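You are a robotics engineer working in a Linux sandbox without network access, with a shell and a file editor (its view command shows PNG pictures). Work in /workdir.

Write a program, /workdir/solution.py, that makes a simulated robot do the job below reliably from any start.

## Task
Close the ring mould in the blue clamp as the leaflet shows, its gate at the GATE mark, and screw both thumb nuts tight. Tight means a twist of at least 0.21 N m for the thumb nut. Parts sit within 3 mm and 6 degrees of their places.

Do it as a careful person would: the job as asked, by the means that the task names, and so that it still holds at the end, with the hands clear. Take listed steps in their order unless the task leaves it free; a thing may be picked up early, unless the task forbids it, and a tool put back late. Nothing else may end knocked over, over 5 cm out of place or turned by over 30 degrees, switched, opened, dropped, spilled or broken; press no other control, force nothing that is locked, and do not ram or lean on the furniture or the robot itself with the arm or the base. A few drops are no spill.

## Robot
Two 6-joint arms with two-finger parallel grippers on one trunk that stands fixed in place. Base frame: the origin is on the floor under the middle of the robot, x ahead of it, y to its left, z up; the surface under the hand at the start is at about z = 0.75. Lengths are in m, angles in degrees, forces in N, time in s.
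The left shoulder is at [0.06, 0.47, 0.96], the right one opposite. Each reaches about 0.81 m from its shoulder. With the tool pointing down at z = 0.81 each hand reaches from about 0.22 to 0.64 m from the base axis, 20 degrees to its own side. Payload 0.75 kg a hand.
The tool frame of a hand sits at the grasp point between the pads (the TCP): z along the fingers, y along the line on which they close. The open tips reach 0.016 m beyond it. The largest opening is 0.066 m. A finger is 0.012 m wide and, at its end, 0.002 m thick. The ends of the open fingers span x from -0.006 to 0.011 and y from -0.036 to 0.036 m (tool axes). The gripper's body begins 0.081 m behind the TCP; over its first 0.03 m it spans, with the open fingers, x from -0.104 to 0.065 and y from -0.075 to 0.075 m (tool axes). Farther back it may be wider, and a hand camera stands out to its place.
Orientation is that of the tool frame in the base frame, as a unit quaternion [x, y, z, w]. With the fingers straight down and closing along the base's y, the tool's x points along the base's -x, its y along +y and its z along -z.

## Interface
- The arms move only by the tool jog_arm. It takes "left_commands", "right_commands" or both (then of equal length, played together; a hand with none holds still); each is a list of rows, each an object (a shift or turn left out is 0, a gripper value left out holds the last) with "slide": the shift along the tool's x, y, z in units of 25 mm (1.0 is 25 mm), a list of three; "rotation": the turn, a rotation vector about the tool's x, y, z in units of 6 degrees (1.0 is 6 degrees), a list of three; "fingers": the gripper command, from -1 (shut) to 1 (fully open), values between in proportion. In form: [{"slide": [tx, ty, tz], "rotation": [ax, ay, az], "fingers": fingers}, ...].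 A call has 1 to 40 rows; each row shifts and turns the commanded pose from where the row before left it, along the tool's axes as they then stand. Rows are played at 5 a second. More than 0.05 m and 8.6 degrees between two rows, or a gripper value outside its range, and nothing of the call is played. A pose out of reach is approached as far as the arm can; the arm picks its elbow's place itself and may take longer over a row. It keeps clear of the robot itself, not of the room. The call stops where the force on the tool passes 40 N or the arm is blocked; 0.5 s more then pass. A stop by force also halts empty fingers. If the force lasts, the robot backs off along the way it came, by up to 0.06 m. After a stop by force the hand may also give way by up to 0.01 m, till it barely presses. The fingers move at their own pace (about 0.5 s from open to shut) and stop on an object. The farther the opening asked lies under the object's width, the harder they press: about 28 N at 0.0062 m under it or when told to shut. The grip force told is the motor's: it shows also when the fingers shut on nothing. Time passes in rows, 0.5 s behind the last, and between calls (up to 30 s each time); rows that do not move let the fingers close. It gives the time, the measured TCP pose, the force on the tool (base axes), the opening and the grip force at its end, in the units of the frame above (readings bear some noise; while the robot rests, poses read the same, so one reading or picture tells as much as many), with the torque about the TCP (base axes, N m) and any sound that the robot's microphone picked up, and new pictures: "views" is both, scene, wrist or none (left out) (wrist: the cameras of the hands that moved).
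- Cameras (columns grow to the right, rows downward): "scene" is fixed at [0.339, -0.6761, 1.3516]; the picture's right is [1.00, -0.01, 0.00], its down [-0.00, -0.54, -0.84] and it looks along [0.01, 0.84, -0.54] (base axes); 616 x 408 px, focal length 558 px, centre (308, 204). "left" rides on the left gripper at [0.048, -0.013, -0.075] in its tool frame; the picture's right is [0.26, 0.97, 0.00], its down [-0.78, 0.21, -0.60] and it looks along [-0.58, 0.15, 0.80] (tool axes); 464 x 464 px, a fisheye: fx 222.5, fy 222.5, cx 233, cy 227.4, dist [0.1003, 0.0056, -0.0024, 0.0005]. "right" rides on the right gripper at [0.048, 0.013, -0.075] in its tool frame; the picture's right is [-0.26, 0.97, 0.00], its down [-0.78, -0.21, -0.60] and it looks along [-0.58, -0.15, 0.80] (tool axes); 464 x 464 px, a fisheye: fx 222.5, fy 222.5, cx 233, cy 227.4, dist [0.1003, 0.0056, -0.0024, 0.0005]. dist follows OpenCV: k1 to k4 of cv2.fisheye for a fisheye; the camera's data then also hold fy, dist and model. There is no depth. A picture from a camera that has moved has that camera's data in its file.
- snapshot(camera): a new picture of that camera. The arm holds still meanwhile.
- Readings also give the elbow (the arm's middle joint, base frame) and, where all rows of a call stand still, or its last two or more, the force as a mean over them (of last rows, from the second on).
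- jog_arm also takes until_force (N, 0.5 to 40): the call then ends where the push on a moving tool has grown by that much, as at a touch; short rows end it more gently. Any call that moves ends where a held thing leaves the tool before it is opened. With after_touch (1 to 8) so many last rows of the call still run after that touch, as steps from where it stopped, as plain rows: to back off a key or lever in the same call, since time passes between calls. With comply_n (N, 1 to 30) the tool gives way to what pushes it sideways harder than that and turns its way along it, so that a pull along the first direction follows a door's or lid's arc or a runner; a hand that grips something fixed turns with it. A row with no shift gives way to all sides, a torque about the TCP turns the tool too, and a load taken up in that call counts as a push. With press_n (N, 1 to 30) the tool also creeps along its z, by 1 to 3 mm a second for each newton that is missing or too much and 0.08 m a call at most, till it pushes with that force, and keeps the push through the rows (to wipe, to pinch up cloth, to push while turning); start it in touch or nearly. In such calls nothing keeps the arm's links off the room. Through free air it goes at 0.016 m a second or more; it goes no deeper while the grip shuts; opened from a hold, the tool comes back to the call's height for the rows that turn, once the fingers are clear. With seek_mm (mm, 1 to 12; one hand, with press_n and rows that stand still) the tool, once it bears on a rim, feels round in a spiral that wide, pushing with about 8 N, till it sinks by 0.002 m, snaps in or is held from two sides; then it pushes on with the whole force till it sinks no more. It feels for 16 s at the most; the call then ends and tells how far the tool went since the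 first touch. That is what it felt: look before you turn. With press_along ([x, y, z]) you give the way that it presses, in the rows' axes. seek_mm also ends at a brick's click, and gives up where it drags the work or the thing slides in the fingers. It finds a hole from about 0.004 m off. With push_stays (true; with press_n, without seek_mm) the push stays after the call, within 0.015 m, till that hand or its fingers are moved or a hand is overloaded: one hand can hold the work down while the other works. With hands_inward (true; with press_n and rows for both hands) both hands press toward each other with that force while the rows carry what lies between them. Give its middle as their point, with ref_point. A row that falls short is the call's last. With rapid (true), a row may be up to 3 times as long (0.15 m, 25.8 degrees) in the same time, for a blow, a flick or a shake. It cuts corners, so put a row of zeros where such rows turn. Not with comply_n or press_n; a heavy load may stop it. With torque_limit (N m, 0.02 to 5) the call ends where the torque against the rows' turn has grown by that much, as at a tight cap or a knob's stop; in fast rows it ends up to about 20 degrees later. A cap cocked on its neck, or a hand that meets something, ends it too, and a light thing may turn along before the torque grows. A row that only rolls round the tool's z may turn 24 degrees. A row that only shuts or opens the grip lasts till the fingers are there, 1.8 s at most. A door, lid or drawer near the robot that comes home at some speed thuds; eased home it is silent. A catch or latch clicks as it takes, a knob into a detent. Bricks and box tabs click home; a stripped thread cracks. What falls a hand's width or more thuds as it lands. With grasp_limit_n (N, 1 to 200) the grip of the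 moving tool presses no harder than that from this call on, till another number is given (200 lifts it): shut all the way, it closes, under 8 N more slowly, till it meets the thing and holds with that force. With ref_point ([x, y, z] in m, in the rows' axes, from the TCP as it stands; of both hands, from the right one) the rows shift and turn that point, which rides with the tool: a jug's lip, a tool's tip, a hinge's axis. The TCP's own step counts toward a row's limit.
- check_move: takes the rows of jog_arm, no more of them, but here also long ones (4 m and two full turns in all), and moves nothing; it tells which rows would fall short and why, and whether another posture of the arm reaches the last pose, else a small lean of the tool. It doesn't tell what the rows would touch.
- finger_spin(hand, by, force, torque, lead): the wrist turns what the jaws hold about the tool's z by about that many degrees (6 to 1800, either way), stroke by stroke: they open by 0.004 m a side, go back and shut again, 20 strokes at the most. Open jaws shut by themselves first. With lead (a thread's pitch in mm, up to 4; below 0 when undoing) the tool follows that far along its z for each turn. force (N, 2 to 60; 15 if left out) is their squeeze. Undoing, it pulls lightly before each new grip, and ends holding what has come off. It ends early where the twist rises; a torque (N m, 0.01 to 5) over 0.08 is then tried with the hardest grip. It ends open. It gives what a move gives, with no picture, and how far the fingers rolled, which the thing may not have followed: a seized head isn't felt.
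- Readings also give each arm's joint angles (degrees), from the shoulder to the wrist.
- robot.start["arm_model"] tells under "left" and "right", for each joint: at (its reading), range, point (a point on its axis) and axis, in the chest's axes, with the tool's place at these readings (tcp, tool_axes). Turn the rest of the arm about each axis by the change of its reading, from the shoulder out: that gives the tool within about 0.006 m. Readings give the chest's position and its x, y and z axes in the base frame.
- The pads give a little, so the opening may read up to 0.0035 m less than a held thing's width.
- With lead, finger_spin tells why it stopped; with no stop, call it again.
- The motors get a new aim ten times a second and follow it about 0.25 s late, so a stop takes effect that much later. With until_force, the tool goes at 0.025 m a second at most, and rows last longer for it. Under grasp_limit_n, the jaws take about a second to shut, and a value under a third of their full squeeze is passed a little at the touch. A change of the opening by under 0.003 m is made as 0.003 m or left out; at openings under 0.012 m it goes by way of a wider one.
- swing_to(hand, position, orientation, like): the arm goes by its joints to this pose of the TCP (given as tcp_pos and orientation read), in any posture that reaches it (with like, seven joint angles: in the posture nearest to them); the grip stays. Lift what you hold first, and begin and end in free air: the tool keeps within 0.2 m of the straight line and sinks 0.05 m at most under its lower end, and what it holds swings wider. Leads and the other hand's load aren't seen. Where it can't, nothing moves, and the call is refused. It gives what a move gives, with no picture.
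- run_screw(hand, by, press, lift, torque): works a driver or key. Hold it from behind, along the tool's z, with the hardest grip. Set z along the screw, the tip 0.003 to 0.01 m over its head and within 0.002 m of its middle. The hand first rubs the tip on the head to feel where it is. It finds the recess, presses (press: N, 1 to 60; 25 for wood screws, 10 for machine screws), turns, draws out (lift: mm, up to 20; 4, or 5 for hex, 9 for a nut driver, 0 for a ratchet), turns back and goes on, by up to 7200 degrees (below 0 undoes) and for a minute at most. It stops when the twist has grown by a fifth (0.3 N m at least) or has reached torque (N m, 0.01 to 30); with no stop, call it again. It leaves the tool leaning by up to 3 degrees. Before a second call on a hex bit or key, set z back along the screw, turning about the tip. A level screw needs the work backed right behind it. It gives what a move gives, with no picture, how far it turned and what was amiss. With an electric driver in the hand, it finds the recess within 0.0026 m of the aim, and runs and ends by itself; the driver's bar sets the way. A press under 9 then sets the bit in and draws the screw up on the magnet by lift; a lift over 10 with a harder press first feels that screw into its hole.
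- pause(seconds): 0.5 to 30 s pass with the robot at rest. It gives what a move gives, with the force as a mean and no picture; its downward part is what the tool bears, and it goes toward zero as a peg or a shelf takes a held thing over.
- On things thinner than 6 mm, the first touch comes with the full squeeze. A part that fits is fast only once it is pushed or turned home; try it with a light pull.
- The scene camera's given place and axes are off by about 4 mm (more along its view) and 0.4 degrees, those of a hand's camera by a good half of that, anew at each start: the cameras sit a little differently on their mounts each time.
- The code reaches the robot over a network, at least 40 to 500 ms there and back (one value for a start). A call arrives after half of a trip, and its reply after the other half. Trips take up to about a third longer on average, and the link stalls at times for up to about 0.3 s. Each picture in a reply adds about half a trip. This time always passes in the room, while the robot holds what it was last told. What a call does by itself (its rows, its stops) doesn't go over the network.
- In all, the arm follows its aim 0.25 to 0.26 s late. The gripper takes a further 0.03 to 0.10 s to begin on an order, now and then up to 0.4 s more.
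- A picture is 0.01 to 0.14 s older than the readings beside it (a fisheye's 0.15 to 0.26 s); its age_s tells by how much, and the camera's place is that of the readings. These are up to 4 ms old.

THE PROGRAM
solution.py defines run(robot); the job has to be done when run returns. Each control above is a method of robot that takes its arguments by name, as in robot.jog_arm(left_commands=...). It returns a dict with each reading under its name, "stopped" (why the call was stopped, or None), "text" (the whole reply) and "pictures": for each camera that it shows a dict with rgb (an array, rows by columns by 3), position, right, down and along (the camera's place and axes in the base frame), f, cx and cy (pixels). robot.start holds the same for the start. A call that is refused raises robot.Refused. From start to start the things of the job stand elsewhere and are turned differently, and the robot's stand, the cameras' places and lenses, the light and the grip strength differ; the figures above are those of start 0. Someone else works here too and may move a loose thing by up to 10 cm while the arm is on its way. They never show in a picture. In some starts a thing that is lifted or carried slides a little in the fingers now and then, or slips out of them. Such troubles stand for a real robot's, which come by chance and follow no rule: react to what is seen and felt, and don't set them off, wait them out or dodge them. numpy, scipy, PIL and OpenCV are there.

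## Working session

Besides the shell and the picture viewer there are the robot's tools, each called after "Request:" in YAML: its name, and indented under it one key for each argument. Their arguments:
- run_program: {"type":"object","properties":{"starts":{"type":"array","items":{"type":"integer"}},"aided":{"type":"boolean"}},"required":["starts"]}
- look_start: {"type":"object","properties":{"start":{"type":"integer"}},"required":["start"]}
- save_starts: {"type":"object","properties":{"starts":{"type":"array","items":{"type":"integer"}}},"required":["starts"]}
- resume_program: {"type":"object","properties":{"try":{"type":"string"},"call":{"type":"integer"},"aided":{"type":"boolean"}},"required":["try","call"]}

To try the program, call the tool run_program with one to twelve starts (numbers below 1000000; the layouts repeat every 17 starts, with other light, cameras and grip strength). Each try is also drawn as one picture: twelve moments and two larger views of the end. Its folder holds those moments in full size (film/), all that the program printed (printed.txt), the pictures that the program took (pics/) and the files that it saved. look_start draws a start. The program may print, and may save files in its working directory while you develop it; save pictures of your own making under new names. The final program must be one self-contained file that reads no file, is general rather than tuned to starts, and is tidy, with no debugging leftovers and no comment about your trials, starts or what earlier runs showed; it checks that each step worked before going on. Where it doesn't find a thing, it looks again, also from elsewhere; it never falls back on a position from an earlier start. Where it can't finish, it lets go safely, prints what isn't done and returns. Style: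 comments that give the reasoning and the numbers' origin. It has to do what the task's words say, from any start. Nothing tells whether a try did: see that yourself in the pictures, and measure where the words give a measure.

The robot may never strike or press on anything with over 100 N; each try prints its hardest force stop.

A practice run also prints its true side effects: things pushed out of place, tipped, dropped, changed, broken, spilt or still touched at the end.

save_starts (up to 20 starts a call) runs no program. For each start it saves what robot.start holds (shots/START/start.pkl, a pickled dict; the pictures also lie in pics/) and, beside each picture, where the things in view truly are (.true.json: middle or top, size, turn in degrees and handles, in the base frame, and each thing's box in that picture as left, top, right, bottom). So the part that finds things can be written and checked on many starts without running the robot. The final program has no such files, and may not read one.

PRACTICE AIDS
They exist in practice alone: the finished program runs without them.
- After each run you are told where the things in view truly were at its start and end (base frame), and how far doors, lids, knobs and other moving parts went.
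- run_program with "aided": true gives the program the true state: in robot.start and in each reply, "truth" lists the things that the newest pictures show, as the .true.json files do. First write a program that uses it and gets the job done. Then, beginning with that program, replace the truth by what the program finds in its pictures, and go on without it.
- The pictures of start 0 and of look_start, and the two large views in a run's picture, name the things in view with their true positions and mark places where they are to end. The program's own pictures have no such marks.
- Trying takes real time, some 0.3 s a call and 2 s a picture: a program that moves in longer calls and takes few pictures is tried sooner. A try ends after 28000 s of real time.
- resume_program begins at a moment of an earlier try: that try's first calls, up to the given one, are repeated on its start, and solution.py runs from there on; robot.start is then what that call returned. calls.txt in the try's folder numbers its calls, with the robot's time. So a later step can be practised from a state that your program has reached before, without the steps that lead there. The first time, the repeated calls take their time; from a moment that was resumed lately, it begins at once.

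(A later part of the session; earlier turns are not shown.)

```bash
cd /workdir; cat dev/src/10_geometry.py dev/src/20_parts.py
```

```text
"""Close the ring mould in its clamp and tighten both thumb nuts.

The order is the leaflet's: pink half, two pins, core, yellow half, plate, two spacers, two nuts.
The fits leave about a millimetre and the arms' readings are off by several, so both arms are first calibrated
with their hand cameras, and each part is measured against its seat, in one picture, just before it goes in.
The left hand does the assembly; what lies beyond its easy reach, the right hand first sets nearer on the table.
Lengths are in m and angles in radians, unless a comment says otherwise.
"""
import heapq
import itertools
from types import SimpleNamespace

import cv2
import numpy as np
from numpy.linalg import inv, norm
from scipy.optimize import least_squares
from scipy.spatial import ConvexHull, cKDTree
from scipy.spatial.transform import Rotation

MM = 1e-3
DEG = np.pi / 180
TABLE = 0.75
X, Y, Z = np.eye(3)


class Trouble(Exception):
    """A step did not work; the text says what was seen or felt."""


# ---------------------------------------------------------------- poses

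def frame(position=(0, 0, 0), rotation=(0, 0, 0)):
    """A 4 x 4 pose from a position and a rotation vector or matrix."""
    pose = np.eye(4)
    rotation = np.asarray(rotation, float)
    pose[:3, :3] = rotation if rotation.ndim == 2 else cv2.Rodrigues(rotation)[0]
    pose[:3, 3] = position
    return pose


def turn(axis, angle):
    return frame(rotation=axis * angle)


def carry(pose, points):
    return np.asarray(points) @ pose[:3, :3].T + pose[:3, 3]


def rotvec(pose):
    return Rotation.from_matrix(pose[:3, :3]).as_rotvec()


def raised(pose, height):
    return frame(Z * height) @ pose


def yaw_of(pose):
    return np.arctan2(pose[1, 0], pose[0, 0])


def level(pose):
    """The same place and heading, without any tilt."""
    return frame(pose[:3, 3], Z * yaw_of(pose))


def tilt_of(pose):
    return np.arccos(min(pose[2, 2], 1.0))


def apart(a, b):
    """Horizontal distance between two poses."""
    return norm((a - b)[:2, 3])


def ring(count):
    angle = (np.arange(count) + 0.5) * 2 * np.pi / count
    return np.c_[np.cos(angle), np.sin(angle), 0 * angle]


def between(a, b, step):
    count = max(2, int(norm(b - a) / step))
    return a + (np.arange(count)[:, None] + 0.5) / count * (b - a)


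# ---------------------------------------------------------------- shapes
# Sizes are given in mm. edges() yields what an eye sees of a shape, as
# (points, direction along the edge, direction into the shape, is silhouette).

class Box:
    def __init__(self, length, width, z0, z1):
        self.low = np.array([-length / 2, -width / 2, z0]) * MM
        self.high = np.array([length / 2, width / 2, z1]) * MM
        self.top = z1 * MM

    def edges(self, eye, step):
        ends = self.low, self.high
        for a, i, j in itertools.product(range(3), (0, 1), (0, 1)):
            b, c = (a + 1) % 3, (a + 2) % 3
            faces = [(eye[k] - ends[e][k]) * (2 * e - 1) > 0 for k, e in ((b, i), (c, j))]
            if any(faces):
                line = np.array(ends)
                line[:, b], line[:, c] = ends[i][b], ends[j][c]
                inward = np.zeros(3)
                inward[b], inward[c] = 1 - 2 * i, 1 - 2 * j
                yield between(*line, step), np.eye(3)[a], inward, not all(faces)

    def hides(self, eye, points, wider, taller):
        """Which points lie behind the shape, once it has grown by so much at its sides and at its ends."""
        ray, growth = points - eye, np.array([wider, wider, taller])
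        ray[abs(ray) < 1e-9] = 1e-9
        t = np.stack([(self.low - growth - eye) / ray, (self.high + growth - eye) / ray])
        enter, leave = t.min(0).max(1), t.max(0).min(1)
        return (enter < leave) & (enter < 1) & (leave > 0)

    def outside(self, points):
        """Distance from the footprint, below 0 within it."""
        over = abs(points[..., :2]) - self.high[:2]
        return norm(np.maximum(over, 0), axis=-1) + np.minimum(over.max(-1), 0)

    def surface(self):
        axes = [np.linspace(a, b, 2 + int((b - a) / (5 * MM))) for a, b in zip(self.low, self.high)]
        return np.array(list(itertools.product(axes[0], axes[1], axes[2][[0, -1]])))


class Rod:
    def __init__(self, diameter, z0, z1, x=0, y=0, chamfer=0):
        self.radius, self.chamfer, self.top = diameter / 2 * MM, chamfer * MM, z1 * MM
        self.ends = np.array([z0 + chamfer, z1 - chamfer]) * MM  # of the straight flank
        self.centre = np.array([x, y, 0]) * MM

    def edges(self, eye, step):
        out = ring(max(12, int(2 * np.pi * self.radius / step)))
        eye = eye - self.centre
        near = out @ eye > self.radius
        for z, side in zip(self.ends, (-1, 1)):
            face = (eye[2] - z) * side > self.chamfer
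            # On the near side of a chamfer only the edge of the end face stands out; on the far side both blur into one.
            cut = self.chamfer * face
            for arc, cut, silhouette in ((out[near], cut, not face or cut > 0), (out[~near & face], cut / 2, True)):
                yield self.centre + (self.radius - cut) * arc + (z + side * cut) * Z, np.cross(Z, arc), -arc - side * Z, silhouette
        if norm(eye[:2]) > 1.05 * self.radius:
            for side in (-1, 1):
                angle = np.arctan2(eye[1], eye[0]) + side * np.arccos(self.radius / norm(eye[:2]))
                flank = np.array([np.cos(angle), np.sin(angle), 0])
                yield self.centre + self.radius * flank + between(*np.outer(self.ends, Z), step), Z, -flank, True

    def hides(self, eye, points, wider, taller):
        ray, eye = points - eye, eye - self.centre
        ray[abs(ray) < 1e-9] = 1e-9
        a, b = (ray[:, :2] ** 2).sum(1), ray[:, :2] @ eye[:2]
        root = np.sqrt(np.maximum(b * b - a * (eye[:2] @ eye[:2] - (self.radius + wider) ** 2), 0))
        t = (self.ends + [-taller, taller] - eye[2])[:, None] / ray[:, 2]
        enter, leave = np.maximum((-b - root) / a, t.min(0)), np.minimum((root - b) / a, t.max(0))
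        return (enter < leave) & (enter < 1) & (leave > 0)

    def outside(self, points):
        return norm((points - self.centre)[..., :2], axis=-1) - self.radius

    def surface(self):
        heights = np.linspace(*self.ends, 2 + int(np.ptp(self.ends) / (8 * MM)))
        return np.vstack([self.centre + self.radius * ring(12) + z * Z for z in heights])


class Rim:
    """A level circle: the mouth of a hole in an upper face, or the end of a pin."""

    def __init__(self, diameter, z, x=0, y=0, hole=True):
        self.radius, self.centre, self.hole = diameter / 2 * MM, np.array([x, y, z]) * MM, hole

    def edges(self, eye, step):
        if eye[2] > self.centre[2]:
            out = ring(max(12, int(2 * np.pi * self.radius / step)))
            yield self.centre + self.radius * out, np.cross(Z, out), out if self.hole else -out, not self.hole


class Line:
    """A straight stretch of silhouette, with a point on its solid side."""

    def __init__(self, a, b, inside):
        self.a, self.b, self.inside = a, b, inside

    def edges(self, eye, step):
        yield between(self.a, self.b, step), self.b - self.a, self.inside - self.a, True


# ---------------------------------------------------------------- the things
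# All sizes were measured on the parts, in pictures rectified with a calibrated camera.
# A part's origin is the middle of its underside; the gate end of the clamp and halves is -y.

class Part:
    def __init__(self, name, solids, lines=(), hue=None, turns=1, mark=(), pinch=0, toppled=None):
        self.name, self.solids, self.lines, self.hue = name, list(solids), list(lines), hue
        self.turns = turns  # how many headings look alike
        self.mark = np.array(mark, float) * MM  # spots (x, y) that stand out on its face and tell the gate end
        self.pinch = pinch * MM  # the height of the fingertips over the underside, when it is held
        self.mirrors = hue == "chrome"  # the pins
        self.toppled = toppled  # the same thing as it lies when it has fallen over, with a pose of its own
        self.pose = None  # in the base frame, while it is known
        self.floor = TABLE  # the height of its underside, while it rests
        self.base = None  # the part that it rests on, and goes along with
        self.fell = False  # out of the fingers; it may then lean on something
        self.turned = 0  # how far a nut has been screwed on
        if solids:
            self.round = isinstance(solids[0], Rod)
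            self.clouds = [solid.surface() for solid in solids]
            self.height = solids[0].top
            self.footprint = np.unique(self.clouds[0] * [1, 1, 0], axis=0)
            self.radius = norm(self.clouds[0][:, :2], axis=1).max()
            self.width = 2 * (self.radius if self.round else solids[0].high[:2].min())
            self.long = self.radius > 0.05  # of the parts that are taken, only the plate
            self.opening = FULL_OPENING if self.long else self.width + 12 * MM  # of the fingers that come to take it

    def rests_on(self, other):
        return self.base is not None and (self.base is other or self.base.rests_on(other))

    def hides(self, pose, eye, points, wider, taller):
        """Which points lie behind the part if it is at `pose`; all are given in the base frame."""
        eye, points = carry(inv(pose), eye), carry(inv(pose), points)
        return np.any([solid.hides(eye, points, wider, taller) for solid in self.solids], axis=0)


class Toppled(Part):
    def __init__(self, *args, centres, **more):
        super().__init__(*args, **more)
        self.centres = np.array(centres) * MM  # the height of its middle as it lies, and after each quarter turn


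ROUND = 24
STUDS = (-55, 55)
PIN_HOLES = (-14, -25), (14, -25)
CORE_HOLE = 0, 12
REST_HEIGHT = 12 * MM  # of the two bars that the plate lies on at first


def make_parts():
    def twice(*args, **more):
        return [Part(*args, **more), Part(*args, **more)]

    pegs = [Rod(6, 14, 21, i * x, j * y) for x, y in ((27.5, 29.5), (19, 40)) for i in (-1, 1) for j in (-1, 1)]
    lettering = [Rod(10, 2, 14, x, -48.5) for x in (-8, 0, 8)]  # stand-ins, so that the white GATE isn't taken for a pin
    lying_pin = Toppled("lying pin", [Box(19, 7, 0, 7)], hue="chrome", turns=2, pinch=1, centres=(4, 10))
    upturned_nut = Toppled("upturned nut", [Rod(30, 0, 10, chamfer=0.3), Rod(16, 10, 16)], [Rim(16, 16), Rim(8.6, 16)],
                           "brass", ROUND, pinch=2, centres=(5, 15, 11))
    return SimpleNamespace(
        clamp=Part("clamp", [Box(140, 110, 2, 14)] + [Rod(8, 14, 76, x) for x in STUDS] + pegs + lettering, hue="blue",
                   mark=list(itertools.product(range(-11, 12), (-50, -48.5, -47)))),
        pink=Part("pink half", [Box(48.4, 73.4, 0, 16)],
                  [Rim(8.5, 16, *hole) for hole in PIN_HOLES] + [Rim(24.3, 16, *CORE_HOLE)], "pink",
                  mark=PIN_HOLES, pinch=8),
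        yellow=Part("yellow half", [Box(48.4, 73.4, 0, 16)], hue="yellow", mark=[(0, -24), (-1, -22), (1, -22)], pinch=6),
        plate=Part("pressure plate", [Box(140, 48, 0, 8)], [Rim(9.3, 8, x) for x in STUDS], "steel", 2,
                   mark=[(x, 0) for x in STUDS], pinch=2.5),
        board=Part("fittings board", [Box(120, 130, 0, 12)], hue="wood", turns=2),
        core=Part("brass core", [Rod(18, 0, 20, chamfer=1.3)], hue="brass", turns=ROUND, pinch=11.5),
        pins=twice("locating pin", [Rod(8, 0, 20, chamfer=1)], hue="chrome", turns=ROUND, pinch=13, toppled=lying_pin),
        spacers=twice("spacer", [Rod(19.8, 1, 10)], [Rim(9.4, 10)], "black", ROUND, pinch=3.5),
        nuts=twice("thumb nut", [Rod(30, 6, 16, chamfer=0.3), Rod(16, 0, 6)], [Rim(8.6, 16)], "brass", ROUND,
                   pinch=8, toppled=upturned_nut),
        toppled=[lying_pin, upturned_nut])


# One finger, in tool axes (mm), y counted outward from its pad; triangulated from the hand cameras.
TIP_FRONT, TIP_BACK = np.array([8.04, 0.22, 16.38]) * MM, np.array([-1.38, 0.06, 16.07]) * MM
HEEL, KNUCKLE = np.array([-24.46, 6.49, -48.22]) * MM, np.array([19.63, 24.35, -37.82]) * MM
TIP_THICKNESS = 2.43 * MM * Y
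TIPS = np.array([3.3, 0, 16.2]) * MM  # midway between the ends of the two pads
FINGER = [np.array([TIP_FRONT, TIP_BACK, TIP_FRONT + TIP_THICKNESS, TIP_BACK + TIP_THICKNESS,
                    HEEL, KNUCKLE, HEEL + 19 * MM * Y, KNUCKLE - 19 * MM * Y]),
          np.array([(17.3 + 9.4 * c, y, -48.5 + 9.4 * s) for c, s, _ in ring(12) for y in (6.5, 28.3)]) * MM,
          np.array(list(itertools.product((-24, 20), (6.5, 30), (-50, -81)))) * MM]
FINGER_PLANES = [ConvexHull(hull).equations for hull in FINGER]
BODY = np.array(list(itertools.product((-104, 65), (-75, 75), (-81, -140)))) * MM  # from the task's figures
FULL_OPENING = 66 * MM
PAD_GIVE = 1.5 * MM  # how much less than a hard thing's width the opening reads


def on_finger(points, side, opening):
    return (points + opening / 2 * Y) * [1, side, 1]


def behind_fingers(eye, points, opening):
    """Which points (in the tool) a finger hides from the eye."""
    hidden = np.zeros(len(points), bool)
    for side, planes in itertools.product((-1, 1), FINGER_PLANES):
        start, end = ((p * [1, side, 1] - opening / 2 * Y) @ planes[:, :3].T + planes[:, 3] for p in (eye, points))
        t = start / (start - end + 1e-12)
        hidden |= np.where(end < start, t, 0).max(1) < np.where(end > start, t, 1).min(1).clip(max=1)
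    return hidden


def finger_edges(opening):
    """The stretches of both fingers' outline that stand out against the table."""
    stretches = ((TIP_FRONT, TIP_BACK, 0.2, 0.8), (TIP_BACK, HEEL, 0.05, 0.9),
                 (TIP_FRONT + TIP_THICKNESS, KNUCKLE, 0.05, 0.7))
    inside = np.array([4, 8, -20]) * MM
    return Part("fingers", [], [Line(*on_finger(np.array([a + s * (b - a), a + t * (b - a), inside]), side, opening))
                                for side in (-1, 1) for a, b, s, t in stretches], "black")
```

```bash
cd /workdir; cat dev/src/30_vision.py
```

```text
# ---------------------------------------------------------------- seeing

class View:
    """A picture of a hand camera; `eye` is the camera's pose, `mount` its pose in the tool."""

    def __init__(self, picture, tool, mount, opening, held=None):
        self.picture, self.tool, self.opening, self.held, self.hues = picture, tool, opening, held, {}
        self.set_mount(mount)
        # The grey table fills most of every picture and serves as the white point.
        rgb = picture["rgb"].astype(np.float32)
        soft = cv2.GaussianBlur(rgb, (0, 0), 1)
        grey = (self.free > 0) & (np.ptp(soft, axis=2) < 0.25 * soft.max(2)) & (soft.max(2) > 50)
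        self.rgb = rgb / np.median(soft[grey] if grey.any() else soft[self.free > 0], axis=0)
        r, g, b = np.moveaxis(self.rgb, 2, 0)
        self.tones = np.dstack([(r + g + b) / 3, r - g, (r + g) / 2 - b])

    def set_mount(self, mount):
        """Place the camera, and mask the fingers and the dark rim of the fisheye."""
        self.mount, self.eye = mount, self.tool @ mount
        row, column = np.indices(self.picture["rgb"].shape[:2])
        free = ((np.hypot(column - self.picture["cx"], row - self.picture["cy"]) < 255) & (row < 400)).astype(np.uint8)
        self.lens_area = free.copy()
        share = np.linspace(0, 1, 7)[:, None, None, None]
        for side, hull in itertools.product((-1, 1), FINGER):
            filled = (hull[:, None] * share + hull[None] * (1 - share)).reshape(-1, 3)
            pixels = self.project(carry(self.tool, on_finger(filled, side, self.opening)))
            cv2.fillConvexPoly(free, cv2.convexHull(np.round(pixels).astype(np.int32)), 0)
        self.free = cv2.erode(free, np.ones((5, 5), np.uint8), borderValue=0)

    def project(self, points):
        picture, p = self.picture, carry(inv(self.eye), points)
        off_axis = np.hypot(p[..., 0], p[..., 1]) + 1e-12
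        angle = np.arctan2(off_axis, p[..., 2])
        scale = angle * np.polyval([*picture["dist"][::-1], 1], np.minimum(angle, 1.6) ** 2) / off_axis
        # The camera's data count from the pixels' corners, arrays from their middles.
        return p[..., :2] * scale[..., None] * [picture["f"], picture["fy"]] + [picture["cx"] - 0.5, picture["cy"] - 0.5]

    def hue(self, name):
        """How much each pixel looks like that material, from 0 to 1."""
        if not self.hues:
            soft = cv2.GaussianBlur(self.rgb, (0, 0), 0.8)
            r, g, b = np.moveaxis(soft / (soft.sum(2, keepdims=True) + 0.1), 2, 0)
            light = soft.mean(2)
            self.hues = {"blue": ramp(b - r, 0.05, 0.15),
                         "pink": ramp(r - g, 0.05, 0.11) * ramp(b - g, -0.05, -0.01),
                         "yellow": ramp(g - b, 0.12, 0.2),
                         "brass": ramp(g - b, 0.06, 0.12),
                         "wood": ramp(g - b, 0.03, 0.07) * ramp(r - b, 0.04, 0.1),
                         "steel": ramp(np.ptp([r, g, b], axis=0), 0.14, 0.07) * ramp(light, 0.3, 0.5),
                         "black": ramp(light, 0.95, 0.55)}
        return self.hues[name]

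    def bare(self, points):
        """Which of these points are seen to have the table's grey."""
        pixels = self.project(points)
        light, *tints = sample(cv2.GaussianBlur(self.tones, (0, 0), 1), pixels).T
        return (sample(self.free, pixels, cv2.INTER_NEAREST) > 0) & (light > 0.5) & (np.hypot(*tints) < 0.1 * light)


def ramp(value, none, full):
    return np.clip((value - none) / (full - none), 0, 1)


def sample(image, pixels, mode=cv2.INTER_LINEAR):
    flat = pixels.ndim == 2
    pixels = (pixels[None] if flat else pixels).astype(np.float32)
    values = cv2.remap(image, pixels[..., 0], pixels[..., 1], mode)
    return values[0] if flat else values


def outline(view, part, pose, others):
    """Points on the part's visible edges: in space, in the picture, and their outward normals there."""
    eye = carry(inv(pose), view.eye[:3, 3])
    step = 2.5 * norm(eye) / view.picture["f"]
    shapes = part.solids[:1] + part.lines
    if part.mirrors and part.round:  # only a pin's end stands out, with the near side of its chamfer shining
        shapes = [Rim(7, 19, *0.7 * eye[:2] / norm(eye[:2]), hole=False)]
    edges = [edge for shape in shapes for edge in shape.edges(eye, step)]
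    local, along, inward = (np.vstack([np.broadcast_to(e[k], e[0].shape) for e in edges]) for k in range(3))
    number = np.concatenate([np.full(len(e[0]), i) for i, e in enumerate(edges)])
    silhouette = np.array([e[3] for e in edges])[number]
    points = carry(pose, local)
    pixels = view.project(points)
    free = view.lens_area if part is view.held or not part.solids else view.free
    seen = sample(free, pixels, cv2.INTER_NEAREST) > 0
    if part is view.held:
        seen &= ~behind_fingers(view.mount[:3, 3], carry(inv(view.tool), points), view.opening)
    share = seen[silhouette].mean()
    if part.solids:
        seen &= ~part.hides(pose, view.eye[:3, 3], points, -0.2 * MM, -0.2 * MM)
    for other in others:
        if other is not part:
            its_pose = pose @ inv(part.pose) @ other.pose if other.rests_on(part) else other.pose
            # An edge just beside a nearer one is lost in it; but a thing doesn't hide what rests on it.
            if apart(its_pose, pose) < 0.2:
                seen &= ~other.hides(its_pose, view.eye[:3, 3], points, 1.2 * MM, -1 * MM)
    normals = (view.project(carry(pose, local + along * 1e-4)) - pixels) @ [[0, 1], [-1, 0]]
    normals /= norm(normals, axis=1, keepdims=True) + 1e-12
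    normals[((view.project(carry(pose, local + inward * 1e-4)) - pixels) * normals).sum(1) > 0] *= -1
    o = SimpleNamespace(points=points[seen], pixels=pixels[seen], normals=normals[seen], free=free,
                        silhouette=silhouette[seen], share=share, sharp=np.ones(seen.sum(), bool))
    # Two parallel edges less than 3 px apart blur into one, which lies at neither.
    i, j = cKDTree(o.pixels).query_pairs(4, output_type="ndarray").T
    merged = ((number[seen][i] != number[seen][j]) & (o.silhouette[i] | o.silhouette[j])
              & (abs((o.normals[i] * o.normals[j]).sum(1)) > 0.7)
              & (abs(((o.pixels[i] - o.pixels[j]) * o.normals[i]).sum(1)) < 3)
              & (norm(o.points[i] - o.points[j], axis=1) > 2 * step))
    o.sharp[i[merged]] = o.sharp[j[merged]] = False
    return o


def find_edges(view, o, reach, hue):
    """All edges within `reach` px along each outline point's normal: their offsets, and a merit of 0 to 1."""
    offsets = np.arange(-reach - 1.5, reach + 1.51, 0.5)
    pixels = o.pixels[:, None] + o.normals[:, None] * offsets[:, None]
    along = (o.normals @ [[0, 1], [-1, 0]])[:, None]
    profile = sum(sample(view.tones, pixels + k * along, cv2.INTER_CUBIC) for k in (-1, 0, 1)) / 3
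    contrast = norm(profile[:, 4:] - profile[:, :-4], axis=2)
    before, here, after = contrast[:, :-2], contrast[:, 1:-1], contrast[:, 2:]
    peak = (here >= before) & (here > after) & (sample(o.free, pixels[:, 3:-3], cv2.INTER_NEAREST) > 0)
    shift = np.clip(0.25 * (before - after) / np.minimum(before - 2 * here + after, -1e-6), -0.25, 0.25)
    merit = peak * ramp(here, 0.04, 0.2)  # grain alone makes contrasts of up to 0.04
    if hue not in ("steel", "chrome", "brass"):  # bare metal mirrors what is around it; other colours end at the silhouette
        inside, outside = (sample(view.hue(hue), pixels[:, 3:-3] + k * o.normals[:, None]) for k in (-2, 2.5))
        merit *= np.where(o.silhouette[:, None], 0.08 + 0.92 * ramp(inside - outside, 0, 0.6), 1)
    return offsets[3:-3] + shift, merit


def moved(pose, pivot, change):
    """`pose` after a shift and turn given in the axes of `pivot`, about its origin."""
    return pivot @ frame(change[:3], change[3:]) @ inv(pivot) @ pose


def slopes(view, o, pivot):
    """How far each outline point moves along its normal (px) for each of the six changes."""
    shift = np.stack([((view.project(o.points + axis * 1e-5) - o.pixels) * o.normals).sum(1) / 1e-5
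                      for axis in pivot[:3, :3].T], 1)
    return np.c_[shift, np.cross(carry(inv(pivot), o.points), shift)]


def fit(sights, pose, pivot, doubt, others, reaches):
    """Fit a part's edges to pictures; `sights` are (view, part) pairs that share the pose.

    `doubt` holds the prior's standard deviations (3 in mm, 3 in degrees) in the axes of `pivot`.
    Edges are sought within each of `reaches` (px) in turn. The result has the pose, its
    information matrix, the `spread` left in its place, the `share` of the silhouette that is in the picture,
    the part of that which has an edge within a pixel (`match`), and a `score` over all edges to rank fits by.
    """
    change = np.zeros(6)
    prior = np.diag(1 / (np.array(doubt) * np.repeat([MM, DEG], 3)) ** 2)
    for reach in reaches:
        outlines = [(view, part, outline(view, part, moved(pose, pivot, change), others)) for view, part in sights]
        if min(len(o.points) for _, _, o in outlines) < 6:
            return SimpleNamespace(pose=pose, spread=np.inf, share=0, match=0, score=0)
        slope, offset, merit, silhouette, sharp = map(np.concatenate, zip(*[
            (slopes(view, o, pivot), *find_edges(view, o, reach, part.hue), o.silhouette, o.sharp)
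            for view, part, o in outlines]))
        step = np.zeros(6)
        for scale in reach * np.array([1, 0.7, 0.5, 0.5, 0.35, 0.35]):  # stray edges lose their say by degrees
            miss = offset - (slope @ step)[:, None]
            trust = merit / (1 + (miss / scale) ** 2) ** 2 * (silhouette | (reach < 4))[:, None]
            # An edge is good to half a pixel, two that have merged to a pixel and a half.
            trust /= np.maximum(trust.sum(1, keepdims=True), 1) * np.where(sharp, 0.5, 1.5)[:, None] ** 2
            information = slope.T @ (slope * trust.sum(1)[:, None])
            step = np.linalg.solve(information + prior, slope.T @ (trust * offset).sum(1) - prior @ change)
        change = change + step
    close = ((merit > 0.05) & (abs(miss) < np.where(sharp, 1, 2)[:, None])).any(1)
    return SimpleNamespace(pose=moved(pose, pivot, change), information=information,
                           spread=np.sqrt(np.trace(inv(information + prior)[:2, :2])),
                           share=outlines[0][2].share, match=(close & silhouette).sum() / max(silhouette.sum(), 1),
                           score=(np.sqrt(merit) / (1 + (miss / 0.7) ** 2)).max(1).mean())


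def best_fit(view, part, guesses, doubt, others, pivot=None):
    """The best of a wide and a narrow fit from each guess: the wide one may slip onto a stronger edge nearby."""
    return max((fit([(view, part)], pose, pose if pivot is None else pivot, doubt, others, reaches)
                for pose in guesses for reaches in ((3, 2, 2) if part.round else (7, 5, 4, 3, 2, 2), (2, 2))),
               key=lambda found: found.score)


def grid(half, cell):
    steps = np.arange(-int(half / cell), int(half / cell) + 1) * cell
    return np.dstack([*np.meshgrid(steps, steps), np.zeros((len(steps),) * 2)])


def correlate(image, kernel):
    return cv2.filter2D(image.astype(np.float32), -1, kernel.astype(np.float32), borderType=cv2.BORDER_CONSTANT)


def face_likeness(view, part, pixels, cell, yaws):
    """For each heading, how well the outline and colour of the part's upper face fit at each place of a plane."""
    seen = sample(view.free, pixels, cv2.INTER_NEAREST)
    colour, tones = sample(view.hue(part.hue), pixels) * seen, sample(view.tones, pixels)
    slope = cv2.Sobel(tones, cv2.CV_32F, 1, 0) / 8 + 1j * cv2.Sobel(tones, cv2.CV_32F, 0, 1) / 8
    # Edge directions as doubled angles, of length 1 where the contrast is well over the grain's.
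    field = (slope ** 2).sum(2) / ((abs(slope) ** 2).sum(2) + 0.03 ** 2) * cv2.erode(seen, np.ones((3, 3), np.uint8))
    for yaw in yaws:
        distance = part.solids[0].outside(carry(turn(Z, -yaw), grid(part.radius + 3 * cell, cell)))
        rows, columns = np.gradient(distance, cell)
        border = np.exp(-0.5 * (distance / (0.8 * cell)) ** 2)
        border, face = border / border.sum(), (distance < 0) / (distance < 0).sum()
        normal = (columns + 1j * rows) ** 2 * border
        edges = correlate(field.real, normal.real) + correlate(field.imag, normal.imag)
        yield (edges / np.maximum(correlate(seen, border), 0.6)
               * correlate(colour, face) / np.maximum(correlate(seen, face), 0.5))


def pin_likeness(view, part, pixels, cell, yaws):
    """The same for a pin, which mirrors the ground and is partly lost in it. A standing one shows its end as a grey disc,
    a lying one its upper side as a grey bar; both have something darker or coloured on every side."""
    def mean(image, radius):
        inside = norm(grid(radius, cell), axis=2) < radius
        return correlate(image, inside / inside.sum())

    def whiteness(tones):
        return tones[..., 0] - norm(tones[..., 1:], axis=2)

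    def at(image, spots, yaw):
        offsets = np.round(carry(turn(Z, yaw), spots)[:, 1::-1] / cell).astype(int)
        return np.array([np.roll(image, -offset, (0, 1)) for offset in offsets])

    tones, seen = sample(view.tones, pixels), sample(view.free, pixels, cv2.INTER_NEAREST)
    disc, patch = mean(tones, 2.8 * MM), whiteness(mean(tones, 1.5 * MM))
    grey = np.minimum(whiteness(disc), patch)
    grey *= (grey > 0.75) & (grey > 0.86 * disc[..., 0]) & (mean(seen, 6 * MM) > 0.95)
    longer = 0 if part.round else 8.5 * MM
    for yaw in yaws:
        white = at(grey, np.outer(np.linspace(-0.7, 0.7, 5), longer * X), yaw).min(0) + 1e-6
        around = at(patch, ring(8) * (5.2 * MM + longer * X), yaw)
        worst, usual = 1 - around.max(0) / white, 1 - around.mean(0) / white
        # The faintest pins stand out by 0.16 on the whole, and by 0.07 on their worst side.
        yield (white > 0.5) * ramp(worst, 0.01, 0.07) * (0.7 * ramp(usual, 0, 0.2) + 0.3 * usual)


def search(view, part, floor, centre, radius, yaw=None, count=3):
    """The likeliest places of an upright part whose underside is at height `floor`: (likeness, pose), best first.

    The picture is mapped onto the plane of the part's upper face, where that has its true size and form.
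    """
    cell = 1 * MM if part.radius < 0.02 else 2 * MM
    plane = grid(radius + part.radius + 5 * cell, cell)
    pixels = view.project(plane + [centre[0], centre[1], floor + part.height])
    yaws = np.arange(0, 180, 9 if part.mirrors else 3) * DEG if yaw is None else yaw + np.arange(-8, 9, 2) * DEG
    if part.round:
        yaws = [yaw or 0]
    scores = list((pin_likeness if part.mirrors else face_likeness)(view, part, pixels, cell, yaws))
    best, heading = np.max(scores, 0) * (norm(plane, axis=2) <= radius), np.argmax(scores, 0)
    found = []
    for _ in range(count):
        at = np.unravel_index(best.argmax(), best.shape)
        found.append((best[at], frame(plane[at] + [centre[0], centre[1], floor], Z * yaws[heading[at]])))
        best[norm(plane - plane[at], axis=2) < max(part.radius / 3, 5 * MM)] = 0
    return found


def locate(view, part, pose, radius, doubt, others):
    """The fit of a resting part at `pose`, or failing that within `radius` of it; None if it isn't seen."""
    def best_place():
        return search(view, part, pose[2, 3], pose[:2, 3], radius, yaw_of(pose), 1)[0]

    if part.mirrors:
        # A glint on the near side of the chamfer draws the search up to 2 mm toward the eye.
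        likeness, guess = best_place()
        away = (guess - view.eye)[:3, 3] * [1, 1, 0]
        guesses = [guess, frame(2 * MM * away / norm(away)) @ guess]
        return best_fit(view, part, guesses, doubt, others) if likeness > 0.3 else None
    found = best_fit(view, part, [pose], doubt, others)
    if radius and found.match < 0.85:
        other = best_fit(view, part, [best_place()[1]], doubt, others)
        # A box that is mostly hidden would fit anywhere along the one edge that shows.
        if other.score > found.score and (part.round or other.spread < 0.3 * MM):
            found = other
    return found if found.match > 0.6 and found.match * found.score > 0.24 and found.share > 0.25 else None


def read_mark(view, part, pose):
    """The pose with the part's mark at the right end, and whether the mark is plain to see."""
    def light(spots, pose):
        pixels = view.project(carry(pose, np.c_[spots, np.full(len(spots), part.height)]))
        seen = sample(view.free, pixels, cv2.INTER_NEAREST) > 0
        return np.log(sample(view.tones, pixels)[seen, 0] + 0.05) if seen.mean() > 0.6 else np.array([np.nan])

    if not len(part.mark):
        return pose, True
    face = np.median(light(part.solids[0].surface()[:, :2] * 0.9, pose))
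    other = pose @ turn(Z, np.pi)
    here, there = (abs(light(part.mark, way).mean() - face) for way in (pose, other))
    return pose if here >= there else other, (abs(here - there) if part.turns == 1 else here) > 0.15
```

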